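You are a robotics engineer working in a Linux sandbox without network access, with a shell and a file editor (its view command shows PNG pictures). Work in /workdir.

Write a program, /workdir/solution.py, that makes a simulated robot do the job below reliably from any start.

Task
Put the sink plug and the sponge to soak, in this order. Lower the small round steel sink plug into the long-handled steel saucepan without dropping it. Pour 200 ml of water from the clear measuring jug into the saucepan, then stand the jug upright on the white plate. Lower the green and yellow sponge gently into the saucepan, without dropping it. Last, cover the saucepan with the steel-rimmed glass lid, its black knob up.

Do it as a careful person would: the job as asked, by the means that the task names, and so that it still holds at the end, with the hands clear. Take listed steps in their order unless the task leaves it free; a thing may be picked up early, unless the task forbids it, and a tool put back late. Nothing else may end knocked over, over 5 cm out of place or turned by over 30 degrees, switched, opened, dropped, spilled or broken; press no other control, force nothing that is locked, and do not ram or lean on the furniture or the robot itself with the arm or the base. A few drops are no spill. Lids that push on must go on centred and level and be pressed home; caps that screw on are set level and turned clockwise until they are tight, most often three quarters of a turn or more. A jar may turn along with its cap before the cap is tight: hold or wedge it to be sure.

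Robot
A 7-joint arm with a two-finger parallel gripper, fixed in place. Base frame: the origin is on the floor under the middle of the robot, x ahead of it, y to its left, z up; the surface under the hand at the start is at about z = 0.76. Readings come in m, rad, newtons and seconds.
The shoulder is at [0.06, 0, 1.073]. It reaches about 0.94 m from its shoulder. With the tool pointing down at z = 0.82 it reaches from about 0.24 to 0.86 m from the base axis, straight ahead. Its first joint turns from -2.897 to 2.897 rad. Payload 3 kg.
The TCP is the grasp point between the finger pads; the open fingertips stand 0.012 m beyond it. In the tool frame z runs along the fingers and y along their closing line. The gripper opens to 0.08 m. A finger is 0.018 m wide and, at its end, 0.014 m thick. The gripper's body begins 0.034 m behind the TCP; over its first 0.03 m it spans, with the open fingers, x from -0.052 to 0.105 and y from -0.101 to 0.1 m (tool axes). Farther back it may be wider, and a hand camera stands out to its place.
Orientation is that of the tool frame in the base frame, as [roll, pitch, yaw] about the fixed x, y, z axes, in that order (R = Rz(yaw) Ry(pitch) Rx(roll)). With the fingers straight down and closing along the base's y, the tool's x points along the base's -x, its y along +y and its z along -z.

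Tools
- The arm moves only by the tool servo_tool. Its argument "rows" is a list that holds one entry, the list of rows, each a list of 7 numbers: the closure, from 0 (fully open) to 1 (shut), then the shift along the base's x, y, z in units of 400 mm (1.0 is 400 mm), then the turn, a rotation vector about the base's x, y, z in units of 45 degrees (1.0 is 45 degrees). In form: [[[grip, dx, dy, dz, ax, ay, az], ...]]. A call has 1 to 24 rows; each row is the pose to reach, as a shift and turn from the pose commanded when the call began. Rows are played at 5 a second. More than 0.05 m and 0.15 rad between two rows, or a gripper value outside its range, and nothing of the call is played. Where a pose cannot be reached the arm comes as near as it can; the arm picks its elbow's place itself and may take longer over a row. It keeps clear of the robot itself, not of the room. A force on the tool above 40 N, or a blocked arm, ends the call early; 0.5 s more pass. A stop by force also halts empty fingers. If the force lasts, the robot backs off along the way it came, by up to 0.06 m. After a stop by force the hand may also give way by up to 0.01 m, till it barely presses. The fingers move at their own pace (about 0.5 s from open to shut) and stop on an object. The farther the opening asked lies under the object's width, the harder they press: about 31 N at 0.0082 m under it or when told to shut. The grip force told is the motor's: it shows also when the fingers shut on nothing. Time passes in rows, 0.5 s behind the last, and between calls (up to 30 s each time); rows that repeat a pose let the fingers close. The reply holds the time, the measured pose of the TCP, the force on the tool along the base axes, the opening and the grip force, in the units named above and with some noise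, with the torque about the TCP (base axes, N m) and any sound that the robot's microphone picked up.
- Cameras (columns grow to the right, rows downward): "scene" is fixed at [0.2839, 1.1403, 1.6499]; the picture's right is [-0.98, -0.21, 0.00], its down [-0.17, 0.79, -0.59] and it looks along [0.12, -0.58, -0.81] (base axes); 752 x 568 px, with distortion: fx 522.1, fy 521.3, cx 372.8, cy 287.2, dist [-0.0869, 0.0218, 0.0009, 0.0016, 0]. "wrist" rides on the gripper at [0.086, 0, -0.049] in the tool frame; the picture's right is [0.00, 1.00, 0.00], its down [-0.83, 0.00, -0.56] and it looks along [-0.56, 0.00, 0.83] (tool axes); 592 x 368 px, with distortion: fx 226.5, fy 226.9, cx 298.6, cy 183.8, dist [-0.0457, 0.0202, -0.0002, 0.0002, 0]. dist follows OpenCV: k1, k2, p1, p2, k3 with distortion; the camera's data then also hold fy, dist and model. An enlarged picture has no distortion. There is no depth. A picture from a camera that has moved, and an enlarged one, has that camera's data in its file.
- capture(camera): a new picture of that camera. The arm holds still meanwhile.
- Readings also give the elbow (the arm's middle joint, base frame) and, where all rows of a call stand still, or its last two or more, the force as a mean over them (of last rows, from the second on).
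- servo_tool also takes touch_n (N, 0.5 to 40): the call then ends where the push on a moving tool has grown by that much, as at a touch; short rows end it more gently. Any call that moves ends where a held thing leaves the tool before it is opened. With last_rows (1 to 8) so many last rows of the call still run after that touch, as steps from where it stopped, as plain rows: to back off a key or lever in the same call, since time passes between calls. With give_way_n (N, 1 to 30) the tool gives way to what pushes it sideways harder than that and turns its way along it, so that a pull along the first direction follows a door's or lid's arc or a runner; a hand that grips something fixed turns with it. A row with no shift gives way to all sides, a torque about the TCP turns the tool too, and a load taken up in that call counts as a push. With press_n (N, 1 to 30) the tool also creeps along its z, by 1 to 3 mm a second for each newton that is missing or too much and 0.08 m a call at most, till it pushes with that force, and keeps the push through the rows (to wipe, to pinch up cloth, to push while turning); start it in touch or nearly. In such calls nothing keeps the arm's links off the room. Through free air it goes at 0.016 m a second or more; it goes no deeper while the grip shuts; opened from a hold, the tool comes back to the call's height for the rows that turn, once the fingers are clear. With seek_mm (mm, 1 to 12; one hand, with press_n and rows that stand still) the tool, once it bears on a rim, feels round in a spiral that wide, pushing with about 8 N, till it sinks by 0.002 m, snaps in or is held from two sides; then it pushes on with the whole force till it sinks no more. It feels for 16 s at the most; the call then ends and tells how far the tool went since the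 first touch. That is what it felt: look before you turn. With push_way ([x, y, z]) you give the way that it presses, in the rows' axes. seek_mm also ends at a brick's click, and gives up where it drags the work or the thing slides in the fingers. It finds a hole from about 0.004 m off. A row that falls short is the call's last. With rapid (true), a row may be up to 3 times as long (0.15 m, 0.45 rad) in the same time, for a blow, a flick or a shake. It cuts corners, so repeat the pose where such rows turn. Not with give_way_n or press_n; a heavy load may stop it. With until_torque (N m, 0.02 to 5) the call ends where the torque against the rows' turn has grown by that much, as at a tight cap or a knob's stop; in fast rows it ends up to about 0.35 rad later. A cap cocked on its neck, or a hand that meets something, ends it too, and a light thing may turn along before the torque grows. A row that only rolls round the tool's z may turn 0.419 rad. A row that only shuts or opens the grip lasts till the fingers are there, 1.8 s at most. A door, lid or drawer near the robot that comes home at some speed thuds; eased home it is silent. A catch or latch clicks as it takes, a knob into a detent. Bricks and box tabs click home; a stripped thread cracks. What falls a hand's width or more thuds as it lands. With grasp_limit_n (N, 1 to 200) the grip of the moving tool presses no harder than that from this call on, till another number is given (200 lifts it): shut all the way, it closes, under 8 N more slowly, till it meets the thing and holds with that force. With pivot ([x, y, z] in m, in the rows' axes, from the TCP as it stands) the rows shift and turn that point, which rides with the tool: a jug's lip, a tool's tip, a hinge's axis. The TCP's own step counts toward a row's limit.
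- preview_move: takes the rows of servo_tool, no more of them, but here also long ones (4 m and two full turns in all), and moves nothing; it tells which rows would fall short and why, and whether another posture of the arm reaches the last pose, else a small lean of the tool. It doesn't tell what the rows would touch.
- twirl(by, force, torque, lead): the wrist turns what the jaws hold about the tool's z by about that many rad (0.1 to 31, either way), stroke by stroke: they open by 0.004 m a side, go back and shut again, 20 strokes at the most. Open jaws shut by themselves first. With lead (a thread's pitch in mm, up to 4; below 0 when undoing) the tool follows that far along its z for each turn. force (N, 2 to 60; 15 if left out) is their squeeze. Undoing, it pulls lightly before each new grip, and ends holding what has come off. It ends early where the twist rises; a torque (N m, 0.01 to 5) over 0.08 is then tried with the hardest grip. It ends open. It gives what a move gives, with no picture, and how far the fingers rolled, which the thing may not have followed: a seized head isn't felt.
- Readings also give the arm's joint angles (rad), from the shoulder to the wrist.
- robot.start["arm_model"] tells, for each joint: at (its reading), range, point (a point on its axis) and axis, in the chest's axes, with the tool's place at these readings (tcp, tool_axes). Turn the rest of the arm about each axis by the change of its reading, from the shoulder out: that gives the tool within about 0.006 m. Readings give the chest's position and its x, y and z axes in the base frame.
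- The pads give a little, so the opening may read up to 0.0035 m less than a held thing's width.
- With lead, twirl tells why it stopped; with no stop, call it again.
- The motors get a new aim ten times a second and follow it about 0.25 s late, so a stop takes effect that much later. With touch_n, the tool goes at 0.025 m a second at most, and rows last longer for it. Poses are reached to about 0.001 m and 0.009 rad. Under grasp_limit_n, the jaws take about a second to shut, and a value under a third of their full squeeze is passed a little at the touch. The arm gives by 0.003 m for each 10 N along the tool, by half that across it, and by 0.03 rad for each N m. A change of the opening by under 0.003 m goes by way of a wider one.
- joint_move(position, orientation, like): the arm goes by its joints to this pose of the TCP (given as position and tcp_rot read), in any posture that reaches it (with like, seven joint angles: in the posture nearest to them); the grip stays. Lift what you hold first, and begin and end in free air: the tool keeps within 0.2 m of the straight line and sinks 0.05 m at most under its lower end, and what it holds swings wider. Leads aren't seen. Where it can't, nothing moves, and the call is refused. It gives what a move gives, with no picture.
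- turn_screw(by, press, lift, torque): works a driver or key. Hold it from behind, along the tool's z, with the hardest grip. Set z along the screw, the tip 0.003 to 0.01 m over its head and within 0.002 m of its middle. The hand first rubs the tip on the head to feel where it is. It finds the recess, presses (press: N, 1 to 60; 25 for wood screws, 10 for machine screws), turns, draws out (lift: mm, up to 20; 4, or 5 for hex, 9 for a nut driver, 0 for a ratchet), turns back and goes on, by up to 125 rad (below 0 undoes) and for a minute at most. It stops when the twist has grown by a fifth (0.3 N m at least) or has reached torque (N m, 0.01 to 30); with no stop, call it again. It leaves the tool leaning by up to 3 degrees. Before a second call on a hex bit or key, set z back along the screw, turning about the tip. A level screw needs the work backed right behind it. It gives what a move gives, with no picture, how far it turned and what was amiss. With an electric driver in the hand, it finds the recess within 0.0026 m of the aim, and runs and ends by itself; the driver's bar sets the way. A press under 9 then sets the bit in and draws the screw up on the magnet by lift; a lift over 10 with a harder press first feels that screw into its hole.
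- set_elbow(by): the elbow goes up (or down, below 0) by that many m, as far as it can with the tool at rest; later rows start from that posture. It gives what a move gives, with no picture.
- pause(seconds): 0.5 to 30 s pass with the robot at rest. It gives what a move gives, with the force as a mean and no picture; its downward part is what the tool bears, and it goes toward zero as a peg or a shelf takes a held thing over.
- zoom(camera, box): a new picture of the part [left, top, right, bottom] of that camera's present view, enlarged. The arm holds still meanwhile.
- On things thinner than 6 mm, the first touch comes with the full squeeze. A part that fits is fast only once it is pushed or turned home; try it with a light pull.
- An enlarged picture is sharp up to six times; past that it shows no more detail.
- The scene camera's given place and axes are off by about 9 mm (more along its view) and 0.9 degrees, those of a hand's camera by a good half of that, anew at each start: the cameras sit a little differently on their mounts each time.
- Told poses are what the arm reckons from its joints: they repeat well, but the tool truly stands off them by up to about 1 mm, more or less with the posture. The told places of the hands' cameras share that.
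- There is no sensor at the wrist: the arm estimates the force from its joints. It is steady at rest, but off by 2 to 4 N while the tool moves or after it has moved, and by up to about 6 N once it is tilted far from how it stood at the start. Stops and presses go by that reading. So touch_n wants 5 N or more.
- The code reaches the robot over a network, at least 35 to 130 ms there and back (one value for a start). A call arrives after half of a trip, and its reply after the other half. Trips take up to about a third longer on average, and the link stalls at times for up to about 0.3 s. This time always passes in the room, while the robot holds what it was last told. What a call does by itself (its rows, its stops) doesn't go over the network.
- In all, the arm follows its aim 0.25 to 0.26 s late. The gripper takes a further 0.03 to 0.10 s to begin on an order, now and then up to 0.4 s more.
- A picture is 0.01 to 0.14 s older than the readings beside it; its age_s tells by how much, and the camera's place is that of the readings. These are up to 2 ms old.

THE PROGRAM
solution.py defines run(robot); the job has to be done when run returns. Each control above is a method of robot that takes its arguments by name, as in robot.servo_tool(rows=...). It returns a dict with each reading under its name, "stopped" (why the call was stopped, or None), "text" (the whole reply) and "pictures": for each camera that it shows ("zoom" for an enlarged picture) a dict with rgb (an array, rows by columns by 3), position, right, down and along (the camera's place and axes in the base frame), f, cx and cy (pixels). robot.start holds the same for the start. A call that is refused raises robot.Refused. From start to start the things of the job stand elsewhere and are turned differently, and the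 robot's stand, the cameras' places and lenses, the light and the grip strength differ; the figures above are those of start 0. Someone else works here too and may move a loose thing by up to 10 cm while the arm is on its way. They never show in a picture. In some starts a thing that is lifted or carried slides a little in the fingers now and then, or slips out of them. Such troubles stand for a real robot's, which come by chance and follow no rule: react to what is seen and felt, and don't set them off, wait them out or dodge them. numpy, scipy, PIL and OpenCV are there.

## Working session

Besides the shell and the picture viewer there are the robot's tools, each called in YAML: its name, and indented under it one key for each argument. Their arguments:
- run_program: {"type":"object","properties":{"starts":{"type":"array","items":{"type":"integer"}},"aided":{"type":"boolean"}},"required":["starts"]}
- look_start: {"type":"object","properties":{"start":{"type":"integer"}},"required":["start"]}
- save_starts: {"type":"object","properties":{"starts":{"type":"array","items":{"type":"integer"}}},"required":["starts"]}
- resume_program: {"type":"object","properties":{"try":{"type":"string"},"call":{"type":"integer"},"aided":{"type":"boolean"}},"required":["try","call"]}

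Start 0 reads:
t: 0.0
position: [0.2947, 0.4341, 1.1538]
tcp_rot: [-3.141, 0.0, 3.14]
contact_force: [0.0, 0.0, 0.0]
ft_torque: [0.0, 0.0, 0.0]
grip_width: 0.0801
finger_force: 0.1
joint angles: [1.066, -0.211, 0.009, 2.091, 0.002, 1.26, 1.075]
elbow: [0.0659, 0.0131, 1.399]
chest position: [0.0001, 0.0001, 1.0729]
chest axes: [[1.0, 0.0, 0.0], [0.0, 1.0, 0.0], [0.0, 0.0, 1.0]]
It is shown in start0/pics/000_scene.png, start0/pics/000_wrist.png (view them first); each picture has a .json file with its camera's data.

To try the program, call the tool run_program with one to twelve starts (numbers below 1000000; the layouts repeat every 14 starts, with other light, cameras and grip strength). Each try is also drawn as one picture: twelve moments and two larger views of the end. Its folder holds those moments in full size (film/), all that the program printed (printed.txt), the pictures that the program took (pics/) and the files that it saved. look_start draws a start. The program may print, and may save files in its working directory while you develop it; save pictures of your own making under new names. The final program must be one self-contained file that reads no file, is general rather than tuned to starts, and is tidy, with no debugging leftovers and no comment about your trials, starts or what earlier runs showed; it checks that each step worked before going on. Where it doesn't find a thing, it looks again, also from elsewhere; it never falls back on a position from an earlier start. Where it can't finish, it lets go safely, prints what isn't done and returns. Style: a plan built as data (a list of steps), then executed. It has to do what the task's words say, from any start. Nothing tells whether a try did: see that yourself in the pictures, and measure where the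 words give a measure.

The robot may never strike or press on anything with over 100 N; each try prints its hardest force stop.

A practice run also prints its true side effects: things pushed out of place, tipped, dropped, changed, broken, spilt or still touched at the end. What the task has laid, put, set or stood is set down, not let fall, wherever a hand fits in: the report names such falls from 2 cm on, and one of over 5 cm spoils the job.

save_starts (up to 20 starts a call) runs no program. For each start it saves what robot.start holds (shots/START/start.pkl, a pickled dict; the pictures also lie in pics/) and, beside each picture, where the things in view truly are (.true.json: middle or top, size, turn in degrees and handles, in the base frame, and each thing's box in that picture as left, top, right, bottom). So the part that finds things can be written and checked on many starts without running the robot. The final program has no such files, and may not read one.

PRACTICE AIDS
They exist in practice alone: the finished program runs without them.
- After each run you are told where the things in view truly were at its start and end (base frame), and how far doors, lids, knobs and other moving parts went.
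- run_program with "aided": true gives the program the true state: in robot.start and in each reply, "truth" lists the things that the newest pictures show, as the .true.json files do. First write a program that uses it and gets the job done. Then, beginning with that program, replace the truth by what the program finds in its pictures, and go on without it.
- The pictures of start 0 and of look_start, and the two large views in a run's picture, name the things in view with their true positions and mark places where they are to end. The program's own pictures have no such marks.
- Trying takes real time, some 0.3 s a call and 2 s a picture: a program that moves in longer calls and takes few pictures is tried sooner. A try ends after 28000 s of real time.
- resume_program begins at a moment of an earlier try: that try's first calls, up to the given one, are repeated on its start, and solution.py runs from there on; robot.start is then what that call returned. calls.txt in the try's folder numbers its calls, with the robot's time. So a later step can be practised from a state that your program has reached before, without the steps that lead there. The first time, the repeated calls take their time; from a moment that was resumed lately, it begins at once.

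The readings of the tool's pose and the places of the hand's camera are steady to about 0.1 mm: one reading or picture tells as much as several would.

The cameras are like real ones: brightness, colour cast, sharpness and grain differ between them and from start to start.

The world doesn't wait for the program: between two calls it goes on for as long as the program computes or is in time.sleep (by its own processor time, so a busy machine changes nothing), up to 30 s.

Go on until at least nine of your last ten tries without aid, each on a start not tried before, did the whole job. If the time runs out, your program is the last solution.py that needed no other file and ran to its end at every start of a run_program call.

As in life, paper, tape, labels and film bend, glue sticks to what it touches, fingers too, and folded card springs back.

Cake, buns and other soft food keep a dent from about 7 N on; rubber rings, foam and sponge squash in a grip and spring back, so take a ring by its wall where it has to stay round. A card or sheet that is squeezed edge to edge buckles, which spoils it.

```bash
cd /workdir; ls -laR . | head -50; cat start0/pics/*.json; python3 -c "import cv2, numpy, scipy; print(cv2.__version__, numpy.__version__, scipy.__version__)"; nproc; free -g; python3 --version; pip list 2>/dev/null
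```

```text
.:
total 16
drwxr-xr-x  4 agent agent 4096 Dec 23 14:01 .
drwxr-xr-x 22 root  root  4096 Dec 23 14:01 ..
drwxr-xr-x  2 agent agent 4096 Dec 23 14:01 pics
drwxr-xr-x  3 agent agent 4096 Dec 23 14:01 start0

./pics:
total 8
drwxr-xr-x 2 agent agent 4096 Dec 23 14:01 .
drwxr-xr-x 4 agent agent 4096 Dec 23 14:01 ..

./start0:
total 12
drwxr-xr-x 3 agent agent 4096 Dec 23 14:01 .
drwxr-xr-x 4 agent agent 4096 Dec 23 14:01 ..
drwxr-xr-x 2 agent agent 4096 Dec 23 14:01 pics

./start0/pics:
total 908
drwxr-xr-x 2 agent agent   4096 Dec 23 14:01 .
drwxr-xr-x 3 agent agent   4096 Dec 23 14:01 ..
-rw-r--r-- 1 agent agent    277 Jan  1  1970 000_scene.json
-rw-r--r-- 1 agent agent 658687 Jan  1  1970 000_scene.png
-rw-r--r-- 1 agent agent    275 Jan  1  1970 000_wrist.json
-rw-r--r-- 1 agent agent 250747 Jan  1  1970 000_wrist.png
{"position": [0.2839, 1.1403, 1.6499], "right": [-0.9775, -0.2107, 0.0], "down": [-0.1703, 0.7902, -0.5887], "along": [0.1241, -0.5755, -0.8084], "f": 522.1, "cx": 372.8, "cy": 287.2, "fy": 521.3, "dist": [-0.0869, 0.0218, 0.0009, 0.0016, 0], "model": "radial", "age_s": 0.049}{"position": [0.2085, 0.4343, 1.2022], "right": [0.0018, 1.0, 0.0005], "down": [0.8273, -0.0018, 0.5617], "along": [0.5617, -0.0007, -0.8273], "f": 226.5, "cx": 298.6, "cy": 183.8, "fy": 226.9, "dist": [-0.0457, 0.0202, -0.0002, 0.0002, 0], "model": "radial", "age_s": 0.034}4.12.0 2.3.5 1.16.1
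2
               total        used        free      shared  buff/cache   available
Mem:               3           0           3           0           0           3
Swap:              0           0           0
Python 3.13.15
```

View /workdir/start0/pics/000_scene.png

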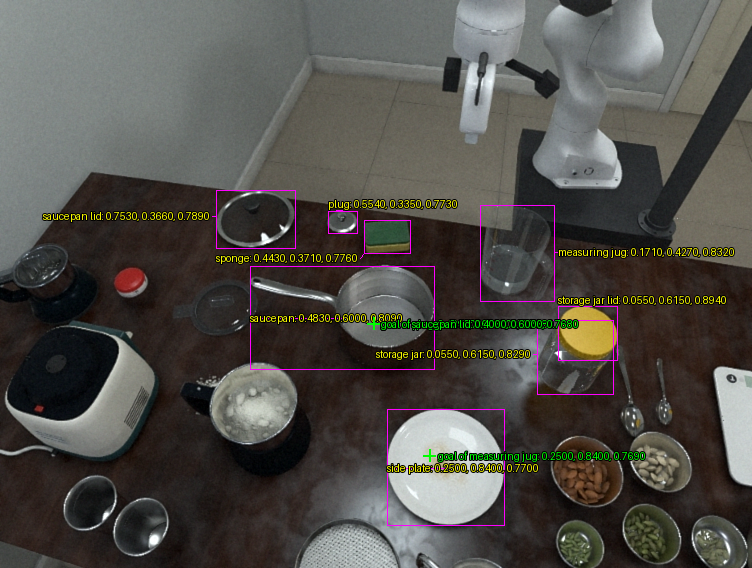

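View /workdir/start0/pics/000_wrist.png

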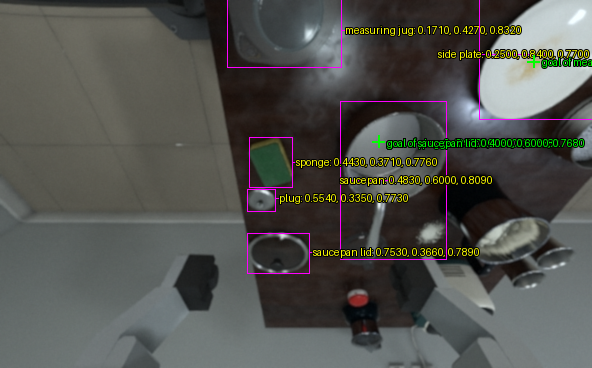

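save_starts:
  starts: [0,1,2,3,4,5,6,7,8,9,10,11,12,13,14,15,16,17,18,19]

```text
shots/0: start.pkl, pics/000_scene.true.json, pics/000_wrist.true.json
shots/1: start.pkl, pics/000_scene.true.json, pics/000_wrist.true.json
shots/2: start.pkl, pics/000_scene.true.json, pics/000_wrist.true.json
shots/3: start.pkl, pics/000_scene.true.json, pics/000_wrist.true.json
shots/4: start.pkl, pics/000_scene.true.json, pics/000_wrist.true.json
shots/5: start.pkl, pics/000_scene.true.json, pics/000_wrist.true.json
shots/6: start.pkl, pics/000_scene.true.json, pics/000_wrist.true.json
shots/7: start.pkl, pics/000_scene.true.json, pics/000_wrist.true.json
shots/8: start.pkl, pics/000_scene.true.json, pics/000_wrist.true.json
shots/9: start.pkl, pics/000_scene.true.json, pics/000_wrist.true.json
shots/10: start.pkl, pics/000_scene.true.json, pics/000_wrist.true.json
shots/11: start.pkl, pics/000_scene.true.json, pics/000_wrist.true.json
shots/12: start.pkl, pics/000_scene.true.json, pics/000_wrist.true.json
shots/13: start.pkl, pics/000_scene.true.json, pics/000_wrist.true.json
shots/14: start.pkl, pics/000_scene.true.json, pics/000_wrist.true.json
shots/15: start.pkl, pics/000_scene.true.json, pics/000_wrist.true.json
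shots/16: start.pkl, pics/000_scene.true.json, pics/000_wrist.true.json
shots/17: start.pkl, pics/000_scene.true.json, pics/000_wrist.true.json
shots/18: start.pkl, pics/000_scene.true.json, pics/000_wrist.true.json
shots/19: start.pkl, pics/000_scene.true.json, pics/000_wrist.true.json
```

```bash
cd /workdir; ls -la shots/0 shots/0/pics; cat shots/0/pics/000_scene.true.json; echo; cat shots/0/pics/000_wrist.true.json; python3 -c "
import pickle
s=pickle.load(open('shots/0/start.pkl','rb'))
for k,v in s.items():
    if k=='pictures':
        for c,p in v.items(): print(c,{a:(b if a!='rgb' else b.shape) for a,b in p.items()})
    else: print(k,repr(v))
"
```

```text
shots/0:
total 1908
drwxr-xr-x  3 agent agent    4096 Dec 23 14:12 .
drwxr-xr-x 22 agent agent    4096 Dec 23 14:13 ..
drwxr-xr-x  2 agent agent    4096 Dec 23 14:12 pics
-rw-r--r--  1 agent agent 1937884 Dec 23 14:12 start.pkl

shots/0/pics:
total 932
drwxr-xr-x 2 agent agent   4096 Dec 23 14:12 .
drwxr-xr-x 3 agent agent   4096 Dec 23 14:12 ..
-rw-r--r-- 1 agent agent    277 Jan  1  1970 000_scene.json
-rw-r--r-- 1 agent agent 679318 Jan  1  1970 000_scene.png
-rw-r--r-- 1 agent agent   1556 Jan  1  1970 000_scene.true.json
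-rw-r--r-- 1 agent agent    275 Jan  1  1970 000_wrist.json
-rw-r--r-- 1 agent agent 247444 Jan  1  1970 000_wrist.png
-rw-r--r-- 1 agent agent   1496 Jan  1  1970 000_wrist.true.json
{"time_s": 0.0, "things": [{"name": "plug", "centre": [0.554, 0.335, 0.773], "size": [0.068, 0.068, 0.027], "yaw": -164.0, "tilt": 0, "foot_top_z": [0.76, 0.787], "handles": [[0.554, 0.335, 0.782]], "box": [328, 211, 357, 233]}, {"name": "saucepan", "centre": [0.483, 0.6, 0.809], "size": [0.344, 0.178, 0.097], "yaw": 0.0, "tilt": 0, "foot_top_z": [0.76, 0.857], "handles": [[0.593, 0.6, 0.845]], "box": [250, 266, 434, 369]}, {"name": "measuring jug", "centre": [0.171, 0.427, 0.832], "size": [0.173, 0.12, 0.145], "yaw": 133.0, "tilt": 0, "foot_top_z": [0.76, 0.905], "handles": [[0.117, 0.486, 0.84]], "box": [480, 205, 554, 301]}, {"name": "side plate", "centre": [0.25, 0.84, 0.77], "size": [0.19, 0.187, 0.02], "yaw": 0.0, "tilt": 0, "foot_top_z": [0.76, 0.78], "box": [387, 409, 504, 525]}, {"name": "sponge", "centre": [0.443, 0.371, 0.776], "corners": [[0.477, 0.413, 0.763], [0.391, 0.386, 0.789], [0.409, 0.329, 0.763], [0.495, 0.356, 0.763]], "top_z": 0.792, "box": [364, 220, 410, 253]}, {"name": "saucepan lid", "centre": [0.753, 0.366, 0.789], "size": [0.18, 0.18, 0.058], "yaw": -99.0, "tilt": 0, "foot_top_z": [0.76, 0.818], "handles": [[0.753, 0.366, 0.812]], "box": [216, 190, 295, 248]}, {"name": "storage jar lid", "centre": [0.055, 0.615, 0.894], "size": [0.094, 0.093, 0.015], "yaw": 12.0, "tilt": 0, "foot_top_z": [0.886, 0.901], "box": [558, 306, 617, 360]}, {"name": "storage jar", "centre": [0.055, 0.615, 0.829], "size": [0.104, 0.104, 0.138], "yaw": 12.0, "tilt": 0, "foot_top_z": [0.76, 0.898], "box": [537, 320, 613, 394]}]}
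{"time_s": 0.0, "things": [{"name": "plug", "centre": [0.554, 0.335, 0.773], "size": [0.068, 0.068, 0.027], "yaw": -164.0, "tilt": 0, "foot_top_z": [0.76, 0.787], "handles": [[0.554, 0.335, 0.782]], "box": [247, 189, 275, 211]}, {"name": "saucepan", "centre": [0.483, 0.6, 0.809], "size": [0.344, 0.178, 0.097], "yaw": 0.0, "tilt": 0, "foot_top_z": [0.76, 0.857], "handles": [[0.593, 0.6, 0.845]], "box": [340, 101, 446, 259]}, {"name": "measuring jug", "centre": [0.171, 0.427, 0.832], "size": [0.173, 0.12, 0.145], "yaw": 133.0, "tilt": 0, "foot_top_z": [0.76, 0.905], "handles": [[0.117, 0.486, 0.84]], "box": [227, -5, 341, 67]}, {"name": "side plate", "centre": [0.25, 0.84, 0.77], "size": [0.19, 0.187, 0.02], "yaw": 0.0, "tilt": 0, "foot_top_z": [0.76, 0.78], "box": [479, -12, 609, 119]}, {"name": "sponge", "centre": [0.443, 0.371, 0.776], "corners": [[0.477, 0.413, 0.763], [0.391, 0.386, 0.789], [0.409, 0.329, 0.763], [0.495, 0.356, 0.763]], "top_z": 0.792, "box": [249, 137, 292, 187]}, {"name": "saucepan lid", "centre": [0.753, 0.366, 0.789], "size": [0.18, 0.18, 0.058], "yaw": -99.0, "tilt": 0, "foot_top_z": [0.76, 0.818], "handles": [[0.753, 0.366, 0.812]], "box": [247, 233, 309, 273]}, {"name": "storage jar lid", "centre": [0.055, 0.615, 0.894], "size": [0.094, 0.093, 0.015], "yaw": 12.0, "tilt": 0, "foot_top_z": [0.886, 0.901]}, {"name": "storage jar", "centre": [0.055, 0.615, 0.829], "size": [0.104, 0.104, 0.138], "yaw": 12.0, "tilt": 0, "foot_top_z": [0.76, 0.898]}]}stopped None
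text 't: 0.0\nposition: [0.2947, 0.4341, 1.1538]\ntcp_rot: [-3.141, 0.0, 3.14]\ncontact_force: [0.0, 0.0, 0.0]\nft_torque: [0.0, 0.0, 0.0]\ngrip_width: 0.0801\nfinger_force: 0.1\njoint angles: [1.066, -0.211, 0.009, 2.091, 0.002, 1.26, 1.075]\nelbow: [0.0659, 0.0131, 1.399]\nchest position: [0.0001, 0.0001, 1.0729]\nchest axes: [[1.0, 0.0, 0.0], [0.0, 1.0, 0.0], [0.0, 0.0, 1.0]]'
t 0.0
position [0.2947, 0.4341, 1.1538]
tcp_rot [-3.141, 0.0, 3.14]
contact_force [0.0, 0.0, 0.0]
ft_torque [0.0, 0.0, 0.0]
grip_width 0.0801
finger_force 0.1
joint angles [1.066, -0.211, 0.009, 2.091, 0.002, 1.26, 1.075]
elbow [0.0659, 0.0131, 1.399]
chest position [0.0001, 0.0001, 1.0729]
chest axes [[1.0, 0.0, 0.0], [0.0, 1.0, 0.0], [0.0, 0.0, 1.0]]
scene {'position': array([0.2839, 1.1403, 1.6499]), 'right': array([-0.9775, -0.2107,  0.    ]), 'down': array([-0.1703,  0.7902, -0.5887]), 'along': array([ 0.1241, -0.5755, -0.8084]), 'f': 522.1, 'cx': 372.8, 'cy': 287.2, 'fy': 521.3, 'dist': array([-0.0869,  0.0218,  0.0009,  0.0016,  0.    ]), 'model': 'radial', 'age_s': 0.049, 'rgb': (568, 752, 3)}
wrist {'position': array([0.2085, 0.4343, 1.2022]), 'right': array([1.8e-03, 1.0e+00, 5.0e-04]), 'down': array([ 0.8273, -0.0018,  0.5617]), 'along': array([ 5.617e-01, -7.000e-04, -8.273e-01]), 'f': 226.5, 'cx': 298.6, 'cy': 183.8, 'fy': 226.9, 'dist': array([-0.0457,  0.0202, -0.0002,  0.0002,  0.    ]), 'model': 'radial', 'age_s': 0.034, 'rgb': (368, 592, 3)}
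arm_model {'at': [1.06605, -0.21066, 0.00838, 2.09125, 0.00157, 1.26065, 1.0753], 'range': [[-2.86234, 2.86234], [-1.72788, 1.72788], [-2.86234, 2.86234], [0.10472, 3.03687], [-2.86234, 2.86234], [-0.57596, 3.12414], [-3.64774, 2.07694]], 'point': [[0.06, 0.0, 0.0], [0.06, 0.0, 0.0], [0.028, -0.0578, 0.309], [0.0664, 0.0131, 0.3263], [0.2527, 0.3567, 0.2878], [0.2527, 0.3567, 0.2878], [0.2947, 0.4341, 0.1808]], 'axis': [[0.0, 0.0, 1.0], [-0.8753, 0.4836, 0.0], [-0.1011, -0.1831, 0.9779], [-0.8792, 0.4764, -0.0018], [0.4542, 0.8372, -0.3048], [-0.879, 0.4768, -0.0003], [0.0004, 0.0002, -1.0]], 'slides': [False, False, False, False, False, False, False], 'tcp': [0.2948, 0.4341, 0.0808], 'tool_axes': [[-1.0, 0.0014, -0.0004], [0.0014, 1.0, 0.0002], [0.0004, 0.0002, -1.0]]}
```

```bash
cd /workdir; python3 -c "
import pickle,json
import numpy as np
for i in range(20):
    s=pickle.load(open(f'shots/{i}/start.pkl','rb'))
    print('==',i,s['position'],s['tcp_rot'],s['chest position'],s['joint angles'], s['arm_model']['point'][0])
    p=s['pictures']['scene']; print('   scene',p['position'],p['along'],p['f'],p['rgb'].shape,p['dist'])
    p=s['pictures']['wrist']; print('   wrist',p['position'],p['along'],p['f'],p['rgb'].shape,p['dist'])
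    for t in json.load(open(f'shots/{i}/pics/000_scene.true.json'))['things']:
        print('   ',t['name'],t['centre'],t.get('size'),t.get('yaw'),t.get('tilt'),t.get('handles'),t.get('corners',''))
" > starts.txt; head -120 starts.txt
```

```text
== 0 [0.2947, 0.4341, 1.1538] [-3.141, 0.0, 3.14] [0.0001, 0.0001, 1.0729] [1.066, -0.211, 0.009, 2.091, 0.002, 1.26, 1.075] [0.06, 0.0, 0.0]
   scene [0.2839 1.1403 1.6499] [ 0.1241 -0.5755 -0.8084] 522.1 (568, 752, 3) [-0.0869  0.0218  0.0009  0.0016  0.    ]
   wrist [0.2085 0.4343 1.2022] [ 5.617e-01 -7.000e-04 -8.273e-01] 226.5 (368, 592, 3) [-0.0457  0.0202 -0.0002  0.0002  0.    ]
    plug [0.554, 0.335, 0.773] [0.068, 0.068, 0.027] -164.0 0 [[0.554, 0.335, 0.782]] 
    saucepan [0.483, 0.6, 0.809] [0.344, 0.178, 0.097] 0.0 0 [[0.593, 0.6, 0.845]] 
    measuring jug [0.171, 0.427, 0.832] [0.173, 0.12, 0.145] 133.0 0 [[0.117, 0.486, 0.84]] 
    side plate [0.25, 0.84, 0.77] [0.19, 0.187, 0.02] 0.0 0 None 
    sponge [0.443, 0.371, 0.776] None None None None [[0.477, 0.413, 0.763], [0.391, 0.386, 0.789], [0.409, 0.329, 0.763], [0.495, 0.356, 0.763]]
    saucepan lid [0.753, 0.366, 0.789] [0.18, 0.18, 0.058] -99.0 0 [[0.753, 0.366, 0.812]] 
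    storage jar lid [0.055, 0.615, 0.894] [0.094, 0.093, 0.015] 12.0 0 None 
    storage jar [0.055, 0.615, 0.829] [0.104, 0.104, 0.138] 12.0 0 None 
== 1 [0.0249, 0.5146, 1.1708] [3.141, 0.0, 3.141] [-0.0001, 0.0001, 1.0729] [0.827, -0.204, 0.745, 1.977, 0.143, 1.319, 1.525] [0.06, 0.0, 0.0]
   scene [0.8594 0.7309 1.6985] [-0.5796 -0.1754 -0.7958] 543.3 (568, 752, 3) [-0.0869  0.0218  0.0009  0.0016  0.    ]
   wrist [-0.0612  0.5143  1.2192] [ 5.623e-01 -6.000e-04 -8.269e-01] 226.5 (368, 592, 3) [-0.0457  0.0202 -0.0002  0.0002  0.    ]
    plug [0.259, 0.393, 0.773] [0.068, 0.068, 0.027] -33.0 0 [[0.259, 0.393, 0.782]] 
    saucepan [0.433, 0.65, 0.809] [0.344, 0.178, 0.097] 0.0 0 [[0.543, 0.65, 0.845]] 
    measuring jug [0.175, 0.67, 0.832] [0.173, 0.12, 0.145] 0.0 0 [[0.255, 0.67, 0.84]] 
    side plate [0.298, 0.875, 0.77] [0.19, 0.187, 0.02] -76.0 0 None 
    sponge [0.108, 0.481, 0.776] None None None None [[0.121, 0.533, 0.763], [0.055, 0.473, 0.763], [0.095, 0.429, 0.763], [0.161, 0.489, 0.777]]
    saucepan lid [0.555, 0.419, 0.789] [0.18, 0.18, 0.058] 88.0 0 [[0.555, 0.419, 0.812]] 
    storage jar lid [0.005, 0.665, 0.894] [0.094, 0.093, 0.015] 12.0 0 None 
    storage jar [0.005, 0.665, 0.829] [0.104, 0.104, 0.138] 12.0 0 None 
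== 2 [0.2776, 0.4861, 1.1323] [-3.141, 0.0, 3.141] [-0.0001, -0.0, 1.073] [1.126, -0.084, 0.023, 2.009, 0.002, 1.216, 1.147] [0.06, 0.0, 0.0]
   scene [-0.1306  1.1269  1.4767] [ 0.4344 -0.6881 -0.5813] 633.8 (568, 752, 3) [-0.0869  0.0218  0.0009  0.0016  0.    ]
   wrist [0.1918 0.4856 1.1808] [ 5.624e-01  5.000e-04 -8.269e-01] 226.5 (368, 592, 3) [-0.0457  0.0202 -0.0002  0.0002  0.    ]
    plug [0.238, 0.295, 0.773] [0.068, 0.068, 0.027] -5.0 0 [[0.238, 0.295, 0.782]] 
    saucepan [0.533, 0.55, 0.809] [0.344, 0.178, 0.097] 0.0 0 [[0.643, 0.55, 0.845]] 
    measuring jug [0.275, 0.57, 0.832] [0.173, 0.12, 0.145] 0.0 0 [[0.355, 0.57, 0.84]] 
    side plate [0.34, 0.76, 0.77] [0.19, 0.187, 0.02] 179.0 0 None 
    sponge [0.133, 0.393, 0.776] None None None None [[0.13, 0.447, 0.763], [0.082, 0.411, 0.763], [0.136, 0.339, 0.777], [0.184, 0.375, 0.763]]
    saucepan lid [0.863, 0.319, 0.789] [0.18, 0.18, 0.058] -141.0 0 [[0.863, 0.319, 0.812]] 
    storage jar lid [0.105, 0.565, 0.894] [0.094, 0.093, 0.015] 12.0 0 None 
    storage jar [0.105, 0.565, 0.829] [0.104, 0.104, 0.138] 12.0 0 None 
== 3 [0.3128, 0.4202, 1.1329] [3.142, 0.0, 3.141] [-0.0, 0.0001, 1.0729] [1.004, -0.213, 0.024, 2.147, 0.005, 1.208, 1.026] [0.06, 0.0, 0.0]
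   scene [-0.0135  1.1795  1.6527] [ 0.2545 -0.5734 -0.7787] 590.7 (568, 752, 3) [-0.0869  0.0218  0.0009  0.0016  0.    ]
   wrist [0.2267 0.4202 1.1816] [ 0.5633 -0.0009 -0.8262] 226.5 (368, 592, 3) [-0.0457  0.0202 -0.0002  0.0002  0.    ]
    plug [0.248, 0.383, 0.773] [0.068, 0.068, 0.027] 80.0 0 [[0.248, 0.383, 0.782]] 
    saucepan [0.483, 0.65, 0.809] [0.344, 0.178, 0.097] 0.0 0 [[0.593, 0.65, 0.845]] 
    measuring jug [0.209, 0.618, 0.832] [0.173, 0.12, 0.145] -95.0 0 [[0.202, 0.538, 0.84]] 
    side plate [0.209, 0.887, 0.77] [0.19, 0.187, 0.02] 87.0 0 None 
    sponge [0.078, 0.441, 0.776] None None None None [[0.036, 0.475, 0.763], [0.03, 0.416, 0.763], [0.12, 0.407, 0.777], [0.126, 0.466, 0.763]]
    saucepan lid [0.643, 0.413, 0.789] [0.18, 0.18, 0.058] -79.0 0 [[0.643, 0.413, 0.812]] 
    storage jar lid [0.055, 0.665, 0.894] [0.094, 0.093, 0.015] 12.0 0 None 
== 4 [0.3046, 0.391, 1.1819] [-3.142, 0.0, -3.142] [0.0001, -0.0, 1.073] [0.976, -0.314, 0.031, 2.122, 0.01, 1.335, 1.004] [0.06, 0.0, 0.0]
   scene [0.1402 1.0815 1.6374] [ 0.2088 -0.5693 -0.7952] 610.0 (568, 752, 3) [-0.0869  0.0218  0.0009  0.0016  0.    ]
   wrist [0.2189 0.3911 1.2306] [ 5.616e-01 -4.000e-04 -8.274e-01] 226.5 (368, 592, 3) [-0.0457  0.0202 -0.0002  0.0002  0.    ]
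    plug [0.465, 0.402, 0.773] [0.068, 0.068, 0.027] 24.0 0 [[0.465, 0.402, 0.782]] 
    saucepan [0.483, 0.55, 0.809] [0.344, 0.178, 0.097] 0.0 0 [[0.593, 0.55, 0.845]] 
    measuring jug [0.197, 0.556, 0.832] [0.173, 0.12, 0.145] -96.0 0 [[0.189, 0.477, 0.84]] 
    side plate [0.297, 0.773, 0.77] [0.19, 0.187, 0.02] -88.0 0 None 
    sponge [0.27, 0.391, 0.776] None None None None [[0.262, 0.444, 0.777], [0.224, 0.363, 0.789], [0.278, 0.338, 0.777], [0.316, 0.419, 0.763]]
    saucepan lid [0.641, 0.318, 0.789] [0.18, 0.18, 0.058] -179.0 0 [[0.641, 0.318, 0.812]] 
    storage jar lid [0.055, 0.565, 0.894] [0.094, 0.093, 0.015] 12.0 0 None 
== 5 [0.4201, 0.02, 1.1389] [-3.142, 0.0, -3.142] [-0.0, -0.0001, 1.073] [0.026, -0.628, 0.024, 2.491, 0.016, 1.279, 0.042] [0.06, 0.0, 0.0]
   scene [0.2194 0.88   1.4628] [ 0.3029 -0.7815 -0.5454] 560.9 (568, 752, 3) [-0.0869  0.0218  0.0009  0.0016  0.    ]
   wrist [0.334  0.0201 1.1876] [ 0.5631  0.0012 -0.8264] 226.5 (368, 592, 3) [-0.0457  0.0202 -0.0002  0.0002  0.    ]
    plug [0.562, -0.057, 0.773] [0.068, 0.068, 0.027] -39.0 0 [[0.562, -0.057, 0.782]] 
    saucepan [0.766, 0.083, 0.809] [0.344, 0.178, 0.097] -45.0 0 [[0.843, 0.005, 0.845]] 
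    measuring jug [0.597, 0.28, 0.832] [0.173, 0.12, 0.145] -45.0 0 [[0.654, 0.223, 0.84]] 
    side plate [0.771, 0.417, 0.77] [0.19, 0.187, 0.02] -45.0 0 None 
    sponge [0.339, 0.221, 0.776] None None None None [[0.389, 0.241, 0.789], [0.34, 0.275, 0.777], [0.289, 0.2, 0.763], [0.339, 0.167, 0.777]]
    saucepan lid [0.808, -0.262, 0.789] [0.18, 0.18, 0.058] 48.0 0 [[0.808, -0.262, 0.812]] 
    storage jar lid [0.474, 0.396, 0.894] [0.094, 0.093, 0.015] -33.0 0 None 
== 6 [0.3468, 0.1579, 1.1328] [3.142, 0.0, 3.14] [-0.0002, -0.0001, 1.0729] [0.45, -0.742, 0.042, 2.58, 0.03, 1.304, 0.475] [0.06, 0.0, 0.0]
   scene [-0.2796  0.4641  1.6984] [ 0.5786  0.0166 -0.8154] 618.2 (568, 752, 3) [-0.0869  0.0218  0.0009  0.0016  0.    ]
   wrist [0.261  0.1583 1.1815] [ 5.632e-01 -4.000e-04 -8.263e-01] 226.5 (368, 592, 3) [-0.0457  0.0202 -0.0002  0.0002  0.    ]
    plug [0.232, 0.488, 0.773] [0.068, 0.068, 0.027] -80.0 0 [[0.232, 0.488, 0.782]] 
    saucepan [0.483, 0.6, 0.809] [0.344, 0.178, 0.097] 0.0 0 [[0.593, 0.6, 0.845]] 
    measuring jug [0.225, 0.62, 0.832] [0.173, 0.12, 0.145] 0.0 0 [[0.305, 0.62, 0.84]] 
    side plate [0.284, 0.824, 0.77] [0.19, 0.187, 0.02] -106.0 0 None 
    sponge [0.051, 0.476, 0.776] None None None None [[0.086, 0.517, 0.763], [0.0, 0.492, 0.777], [0.016, 0.435, 0.763], [0.102, 0.46, 0.763]]
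    saucepan lid [0.678, 0.395, 0.789] [0.18, 0.18, 0.058] -93.0 0 [[0.678, 0.395, 0.812]] 
== 7 [0.2344, 0.4378, 1.1897] [3.141, 0.0, 3.142] [-0.0002, -0.0001, 1.0731] [1.159, -0.284, 0.028, 2.073, 0.009, 1.353, 1.185] [0.06, 0.0, 0.0]
   scene [-0.3478  0.7839  1.4113] [ 0.7429 -0.364  -0.5618] 602.0 (568, 752, 3) [-0.0869  0.0218  0.0009  0.0016  0.    ]
   wrist [0.1485 0.4382 1.2381] [ 5.621e-01  3.000e-04 -8.271e-01] 226.5 (368, 592, 3) [-0.0457  0.0202 -0.0002  0.0002  0.    ]
    plug [0.384, 0.385, 0.773] [0.068, 0.068, 0.027] 173.0 0 [[0.384, 0.385, 0.782]] 
    saucepan [0.483, 0.55, 0.809] [0.344, 0.178, 0.097] 0.0 0 [[0.593, 0.55, 0.845]] 
    measuring jug [0.225, 0.57, 0.832] [0.173, 0.12, 0.145] 0.0 0 [[0.305, 0.57, 0.84]] 
    side plate [0.222, 0.777, 0.77] [0.19, 0.187, 0.02] 178.0 0 None 
    sponge [0.252, 0.37, 0.776] None None None None [[0.253, 0.424, 0.789], [0.203, 0.392, 0.763], [0.251, 0.316, 0.763], [0.301, 0.348, 0.777]]
    saucepan lid [0.599, 0.348, 0.789] [0.18, 0.18, 0.058] -96.0 0 [[0.599, 0.348, 0.812]] 
    storage jar lid [0.055, 0.565, 0.894] [0.094, 0.093, 0.015] 12.0 0 None 
    storage jar [0.055, 0.565, 0.829] [0.104, 0.104, 0.138] 12.0 0 None 
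== 8 [0.4002, -0.316, 1.1404] [3.14, 0.0, -3.141] [0.0001, 0.0001, 1.0732] [0.08, -0.408, -0.724, 2.201, -0.279, 1.265, -0.518] [0.06, 0.0, 0.0]
   scene [ 1.34   -0.2281  1.477 ] [-0.7647 -0.1702 -0.6215] 607.0 (568, 752, 3) [-0.0869  0.0218  0.0009  0.0016  0.    ]
   wrist [ 0.3143 -0.3157  1.189 ] [ 0.5629  0.0013 -0.8265] 226.5 (368, 592, 3) [-0.0457  0.0202 -0.0002  0.0002  0.    ]
    plug [0.348, -0.471, 0.773] [0.068, 0.068, 0.027] 23.0 0 [[0.348, -0.471, 0.782]] 
    saucepan [0.6, -0.433, 0.809] [0.344, 0.178, 0.097] -90.0 0 [[0.6, -0.543, 0.845]] 
    measuring jug [0.62, -0.175, 0.832] [0.173, 0.12, 0.145] -90.0 0 [[0.62, -0.255, 0.84]] 
    side plate [0.811, -0.235, 0.77] [0.19, 0.187, 0.02] 92.0 0 None 
    sponge [0.314, -0.225, 0.776] None None None None [[0.353, -0.188, 0.789], [0.295, -0.175, 0.777], [0.274, -0.262, 0.763], [0.333, -0.276, 0.777]]
    saucepan lid [0.352, -0.754, 0.789] [0.18, 0.18, 0.058] 4.0 0 [[0.352, -0.754, 0.812]] 
    storage jar lid [0.615, -0.005, 0.894] [0.094, 0.093, 0.015] -78.0 0 None 
== 9 [0.5016, -0.2189, 1.1824] [3.142, 0.0, -3.142] [0.0003, -0.0001, 1.0728] [0.068, -0.248, -0.473, 2.023, -0.115, 1.34, -0.367] [0.06, 0.0, 0.0]
   scene [0.8149 0.6248 1.7459] [-0.2076 -0.5391 -0.8163] 502.3 (568, 752, 3) [-0.0869  0.0218  0.0009  0.0016  0.    ]
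   wrist [ 0.4154 -0.2194  1.2309] [ 5.639e-01 -1.000e-04 -8.259e-01] 226.5 (368, 592, 3) [-0.0457  0.0202 -0.0002  0.0002  0.    ]
    plug [0.546, -0.065, 0.773] [0.068, 0.068, 0.027] -149.0 0 [[0.546, -0.065, 0.782]] 
    saucepan [0.801, 0.047, 0.809] [0.344, 0.178, 0.097] -45.0 0 [[0.879, -0.03, 0.845]] 
    measuring jug [0.633, 0.244, 0.832] [0.173, 0.12, 0.145] -45.0 0 [[0.689, 0.187, 0.84]] 
    side plate [0.783, 0.359, 0.77] [0.19, 0.187, 0.02] -41.0 0 None 
    sponge [0.433, 0.071, 0.776] None None None None [[0.478, 0.099, 0.777], [0.423, 0.124, 0.763], [0.387, 0.042, 0.763], [0.442, 0.018, 0.763]]
    saucepan lid [0.815, -0.276, 0.789] [0.18, 0.18, 0.058] -41.0 0 [[0.815, -0.276, 0.812]] 
== 10 [0.513, 0.0232, 1.0996] [-3.141, 0.0, 3.141] [-0.0003, -0.0, 1.073] [0.051, -0.305, 0.0, 2.325, 0.0, 1.121, 0.051] [0.06, 0.0, 0.0]
   scene [0.8054 1.0893 1.9653] [-0.1852 -0.6152 -0.7663] 702.0 (568, 752, 3) [-0.0869  0.0218  0.0009  0.0016  0.    ]
   wrist [0.4267 0.0231 1.1483] [ 5.634e-01  6.000e-04 -8.261e-01] 226.5 (368, 592, 3) [-0.0457  0.0202 -0.0002  0.0002  0.    ]
    plug [0.523, -0.018, 0.773] [0.068, 0.068, 0.027] -67.0 0 [[0.523, -0.018, 0.782]] 
    saucepan [0.731, 0.118, 0.809] [0.344, 0.178, 0.097] -45.0 0 [[0.808, 0.041, 0.845]] 
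    measuring jug [0.51, 0.289, 0.832] [0.173, 0.12, 0.145] -125.0 0 [[0.464, 0.222, 0.84]] 
    side plate [0.702, 0.47, 0.77] [0.19, 0.187, 0.02] -137.0 0 None 
    sponge [0.293, 0.228, 0.776] None None None None [[0.344, 0.248, 0.777], [0.256, 0.268, 0.789], [0.243, 0.209, 0.763], [0.331, 0.189, 0.763]]
    saucepan lid [0.845, -0.26, 0.789] [0.18, 0.18, 0.058] 135.0 0 [[0.845, -0.26, 0.812]] 
== 11 [0.4121, 0.1264, 1.1285] [-3.141, 0.0, -3.141] [-0.0002, -0.0001, 1.0731] [0.305, -0.581, 0.033, 2.482, 0.019, 1.239, 0.326] [0.06, 0.0, 0.0]
   scene [0.1579 1.0223 1.8094] [ 0.1414 -0.4825 -0.8644] 582.3 (568, 752, 3) [-0.0869  0.0218  0.0009  0.0016  0.    ]
   wrist [0.3258 0.1264 1.177 ] [ 5.631e-01  4.000e-04 -8.264e-01] 226.5 (368, 592, 3) [-0.0457  0.0202 -0.0002  0.0002  0.    ]
    plug [0.412, 0.291, 0.773] [0.068, 0.068, 0.027] -8.0 0 [[0.412, 0.291, 0.782]] 
    saucepan [0.483, 0.55, 0.809] [0.344, 0.178, 0.097] 0.0 0 [[0.593, 0.55, 0.845]] 
    measuring jug [0.225, 0.57, 0.832] [0.173, 0.12, 0.145] 0.0 0 [[0.305, 0.57, 0.84]] 
    side plate [0.25, 0.79, 0.77] [0.19, 0.187, 0.02] 0.0 0 None 
    sponge [0.076, 0.395, 0.776] None None None None [[0.115, 0.432, 0.763], [0.027, 0.417, 0.777], [0.037, 0.358, 0.763], [0.125, 0.373, 0.763]]
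    saucepan lid [0.821, 0.361, 0.789] [0.18, 0.18, 0.058] -80.0 0 [[0.821, 0.361, 0.812]] 
```

```bash
cd /workdir; mkdir -p view; python3 -c "
import cv2,numpy as np
ims=[cv2.imread(f'shots/{i}/pics/000_scene.png') for i in range(20)]
print([i.shape for i in ims])
ims=[cv2.resize(i,(752,568)) for i in ims]
for k in range(5):
    cv2.imwrite(f'view/m{k}.png',np.vstack([np.hstack(ims[4*k:4*k+2]),np.hstack(ims[4*k+2:4*k+4])]))
"
```

```text
[(568, 752, 3), (568, 752, 3), (568, 752, 3), (568, 752, 3), (568, 752, 3), (568, 752, 3), (568, 752, 3), (568, 752, 3), (568, 752, 3), (568, 752, 3), (568, 752, 3), (568, 752, 3), (568, 752, 3), (568, 752, 3), (568, 752, 3), (568, 752, 3), (568, 752, 3), (568, 752, 3), (568, 752, 3), (568, 752, 3)]
```

View /workdir/view/m0.png

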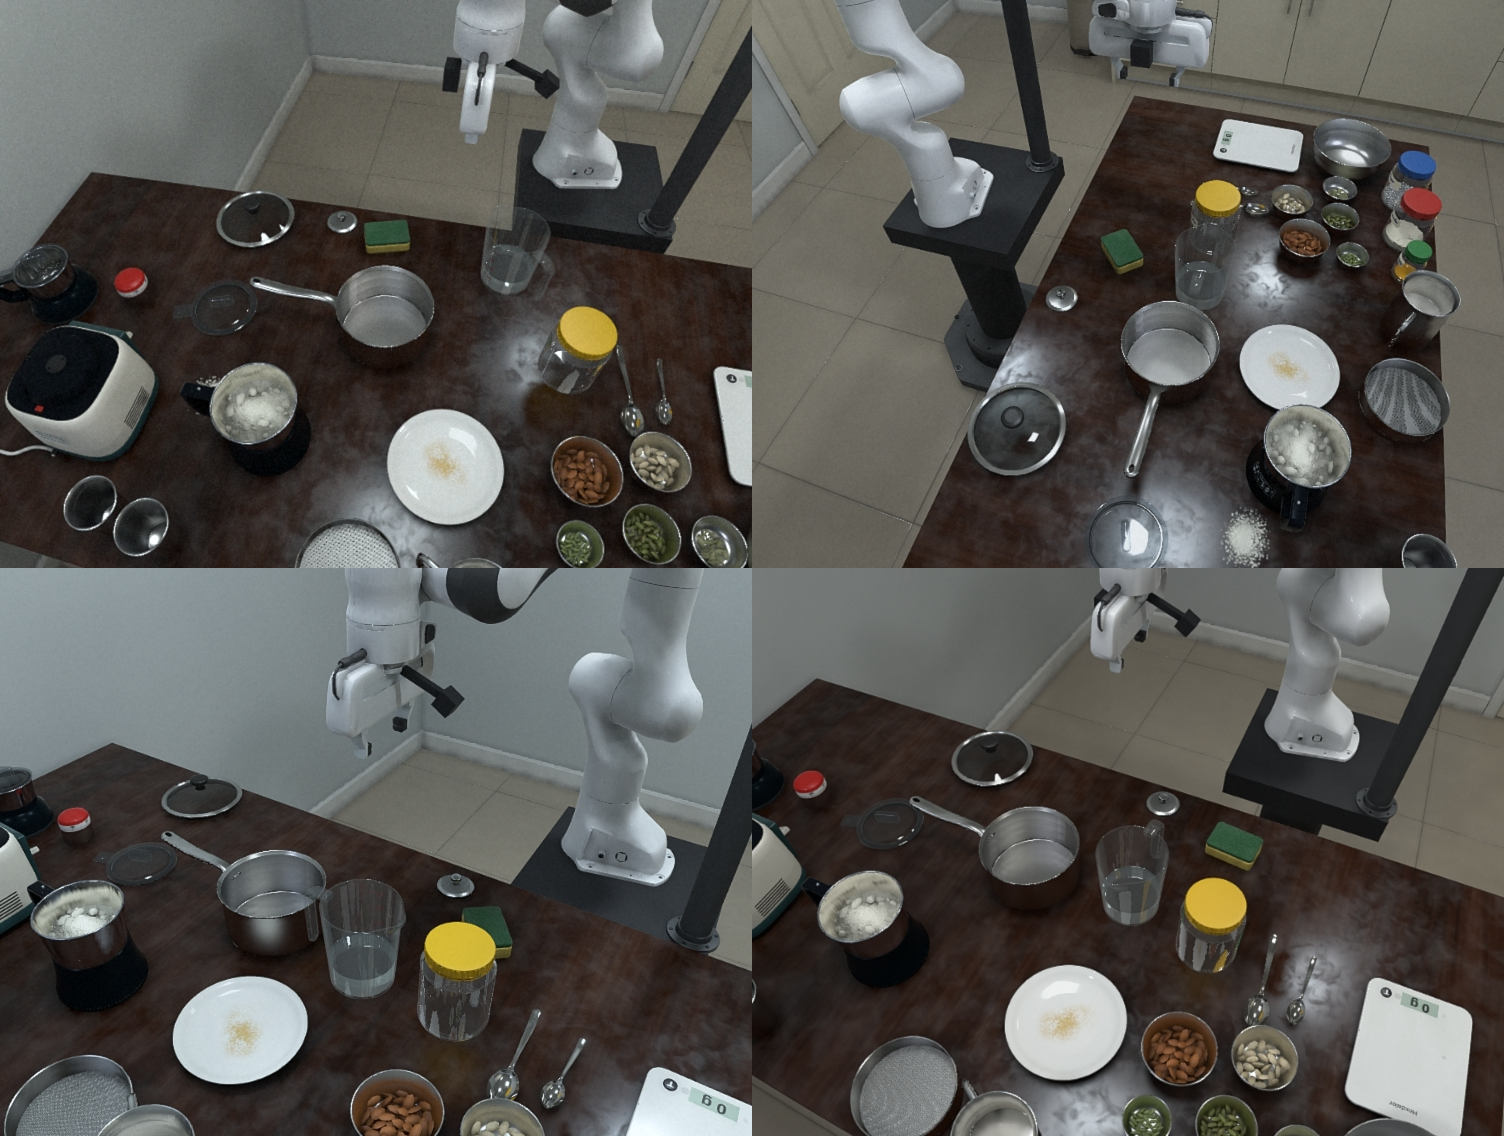

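```bash
cd /workdir; tail -n +121 starts.txt | grep -v "wrist\|storage" | cut -c1-150 | head -48
```

```text
== 12 [0.3756, 0.3813, 1.0979] [-3.141, 0.0, 3.142] [0.0, -0.0001, 1.0732] [0.869, -0.176, 0.01, 2.201, 0.002, 1.119, 0.878] [0.06, 0.0, 0.0]
   scene [1.0698 0.8853 1.7237] [-0.6199 -0.2766 -0.7343] 554.3 (568, 752, 3) [-0.0869  0.0218  0.0009  0.0016  0.    ]
    plug [0.307, 0.496, 0.773] [0.068, 0.068, 0.027] 111.0 0 [[0.307, 0.496, 0.782]] 
    saucepan [0.433, 0.65, 0.809] [0.344, 0.178, 0.097] 0.0 0 [[0.543, 0.65, 0.845]] 
    measuring jug [0.175, 0.67, 0.832] [0.173, 0.12, 0.145] 0.0 0 [[0.255, 0.67, 0.84]] 
    side plate [0.2, 0.89, 0.77] [0.19, 0.187, 0.02] 0.0 0 None 
    sponge [-0.009, 0.403, 0.776] None None None None [[-0.033, 0.451, 0.777], [-0.044, 0.362, 0.789], [0.015, 0.355, 0.777], [0.026, 0.444, 0.763]]
    saucepan lid [0.752, 0.411, 0.789] [0.18, 0.18, 0.058] 90.0 0 [[0.752, 0.411, 0.812]] 
== 13 [-0.0554, 0.4112, 1.17] [3.141, 0.0, -3.141] [0.0, -0.0001, 1.0729] [1.262, -0.482, 0.483, 2.243, 0.223, 1.339, 1.646] [0.06, 0.0, 0.0]
   scene [1.0501 0.623  1.6068] [-0.6841 -0.0869 -0.7242] 458.1 (568, 752, 3) [-0.0869  0.0218  0.0009  0.0016  0.    ]
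    plug [0.457, 0.34, 0.773] [0.068, 0.068, 0.027] -138.0 0 [[0.457, 0.34, 0.782]] 
    saucepan [0.533, 0.6, 0.809] [0.344, 0.178, 0.097] 0.0 0 [[0.643, 0.6, 0.845]] 
    measuring jug [0.275, 0.62, 0.832] [0.173, 0.12, 0.145] 0.0 0 [[0.355, 0.62, 0.84]] 
    side plate [0.317, 0.823, 0.77] [0.19, 0.187, 0.02] -106.0 0 None 
    sponge [0.256, 0.427, 0.776] None None None None [[0.283, 0.474, 0.777], [0.223, 0.47, 0.763], [0.229, 0.38, 0.763], [0.289, 0.384, 0.763]]
    saucepan lid [0.692, 0.386, 0.789] [0.18, 0.18, 0.058] 15.0 0 [[0.692, 0.386, 0.812]] 
== 14 [0.1638, 0.4188, 1.1398] [-3.14, 0.0, 3.141] [-0.0001, 0.0001, 1.073] [1.316, -0.396, 0.01, 2.306, 0.003, 1.234, 1.325] [0.06, 0.0, 0.0]
   scene [0.7806 0.9708 1.7251] [-0.3432 -0.4689 -0.8138] 621.1 (568, 752, 3) [-0.0869  0.0218  0.0009  0.0016  0.    ]
    plug [0.554, 0.335, 0.773] [0.068, 0.068, 0.027] -164.0 0 [[0.554, 0.335, 0.782]] 
    saucepan [0.483, 0.6, 0.809] [0.344, 0.178, 0.097] 0.0 0 [[0.593, 0.6, 0.845]] 
    measuring jug [0.171, 0.427, 0.832] [0.173, 0.12, 0.145] 133.0 0 [[0.117, 0.486, 0.84]] 
    side plate [0.25, 0.84, 0.77] [0.19, 0.187, 0.02] 0.0 0 None 
    sponge [0.443, 0.371, 0.776] None None None None [[0.477, 0.413, 0.763], [0.391, 0.386, 0.789], [0.409, 0.329, 0.763], [0.495, 0.356, 0.763]]
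    saucepan lid [0.753, 0.366, 0.789] [0.18, 0.18, 0.058] -99.0 0 [[0.753, 0.366, 0.812]] 
== 15 [0.2714, 0.3451, 1.1869] [-3.14, 0.0, -3.14] [-0.0001, -0.0, 1.0729] [1.04, -0.49, -0.016, 2.264, -0.009, 1.368, 1.026] [0.06, 0.0, 0.0]
   scene [-0.3198  0.6142  1.6248] [ 0.6531 -0.1064 -0.7498] 607.8 (568, 752, 3) [-0.0869  0.0218  0.0009  0.0016  0.    ]
    plug [0.259, 0.393, 0.773] [0.068, 0.068, 0.027] -33.0 0 [[0.259, 0.393, 0.782]] 
    saucepan [0.433, 0.65, 0.809] [0.344, 0.178, 0.097] 0.0 0 [[0.543, 0.65, 0.845]] 
    measuring jug [0.175, 0.67, 0.832] [0.173, 0.12, 0.145] 0.0 0 [[0.255, 0.67, 0.84]] 
    side plate [0.298, 0.875, 0.77] [0.19, 0.187, 0.02] -76.0 0 None 
    sponge [0.108, 0.481, 0.776] None None None None [[0.121, 0.533, 0.763], [0.055, 0.473, 0.763], [0.095, 0.429, 0.763], [0.161, 0.489, 0.777]]
    saucepan lid [0.555, 0.419, 0.789] [0.18, 0.18, 0.058] 88.0 0 [[0.555, 0.419, 0.812]] 
== 16 [0.3814, 0.1281, 1.1643] [-3.142, 0.002, 3.14] [0.0001, -0.0001, 1.073] [0.298, -0.682, 0.063, 2.461, 0.04, 1.361, 0.34] [0.06, 0.0, 0.0]
   scene [0.949  0.9775 1.7415] [-0.3935 -0.5352 -0.7475] 610.7 (568, 752, 3) [-0.0869  0.0218  0.0009  0.0016  0.    ]
    plug [0.238, 0.295, 0.773] [0.068, 0.068, 0.027] -5.0 0 [[0.238, 0.295, 0.782]] 
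    saucepan [0.533, 0.55, 0.809] [0.344, 0.178, 0.097] 0.0 0 [[0.643, 0.55, 0.845]] 
    measuring jug [0.275, 0.57, 0.832] [0.173, 0.12, 0.145] 0.0 0 [[0.355, 0.57, 0.84]] 
    side plate [0.34, 0.76, 0.77] [0.19, 0.187, 0.02] 179.0 0 None 
    sponge [0.133, 0.393, 0.776] None None None None [[0.13, 0.447, 0.763], [0.082, 0.411, 0.763], [0.136, 0.339, 0.777], [0.184, 0.375, 0.763]]
    saucepan lid [0.863, 0.319, 0.789] [0.18, 0.18, 0.058] -141.0 0 [[0.863, 0.319, 0.812]] 
== 17 [0.1099, 0.3842, 1.1354] [-3.14, 0.0, -3.14] [0.0002, -0.0, 1.0728] [1.318, -0.539, 0.105, 2.431, 0.058, 1.25, 1.388] [0.06, 0.0, 0.0]
   scene [-0.4341  0.868   1.4746] [ 0.7218 -0.3774 -0.5802] 557.8 (568, 752, 3) [-0.0869  0.0218  0.0009  0.0016  0.    ]
    plug [0.248, 0.383, 0.773] [0.068, 0.068, 0.027] 80.0 0 [[0.248, 0.383, 0.782]] 
    saucepan [0.483, 0.65, 0.809] [0.344, 0.178, 0.097] 0.0 0 [[0.593, 0.65, 0.845]] 
    measuring jug [0.209, 0.618, 0.832] [0.173, 0.12, 0.145] -95.0 0 [[0.202, 0.538, 0.84]] 
    side plate [0.209, 0.887, 0.77] [0.19, 0.187, 0.02] 87.0 0 None 
    sponge [0.078, 0.441, 0.776] None None None None [[0.036, 0.475, 0.763], [0.03, 0.416, 0.763], [0.12, 0.407, 0.777], [0.126, 0.466, 0.763]]
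    saucepan lid [0.643, 0.413, 0.789] [0.18, 0.18, 0.058] -79.0 0 [[0.643, 0.413, 0.812]] 
```

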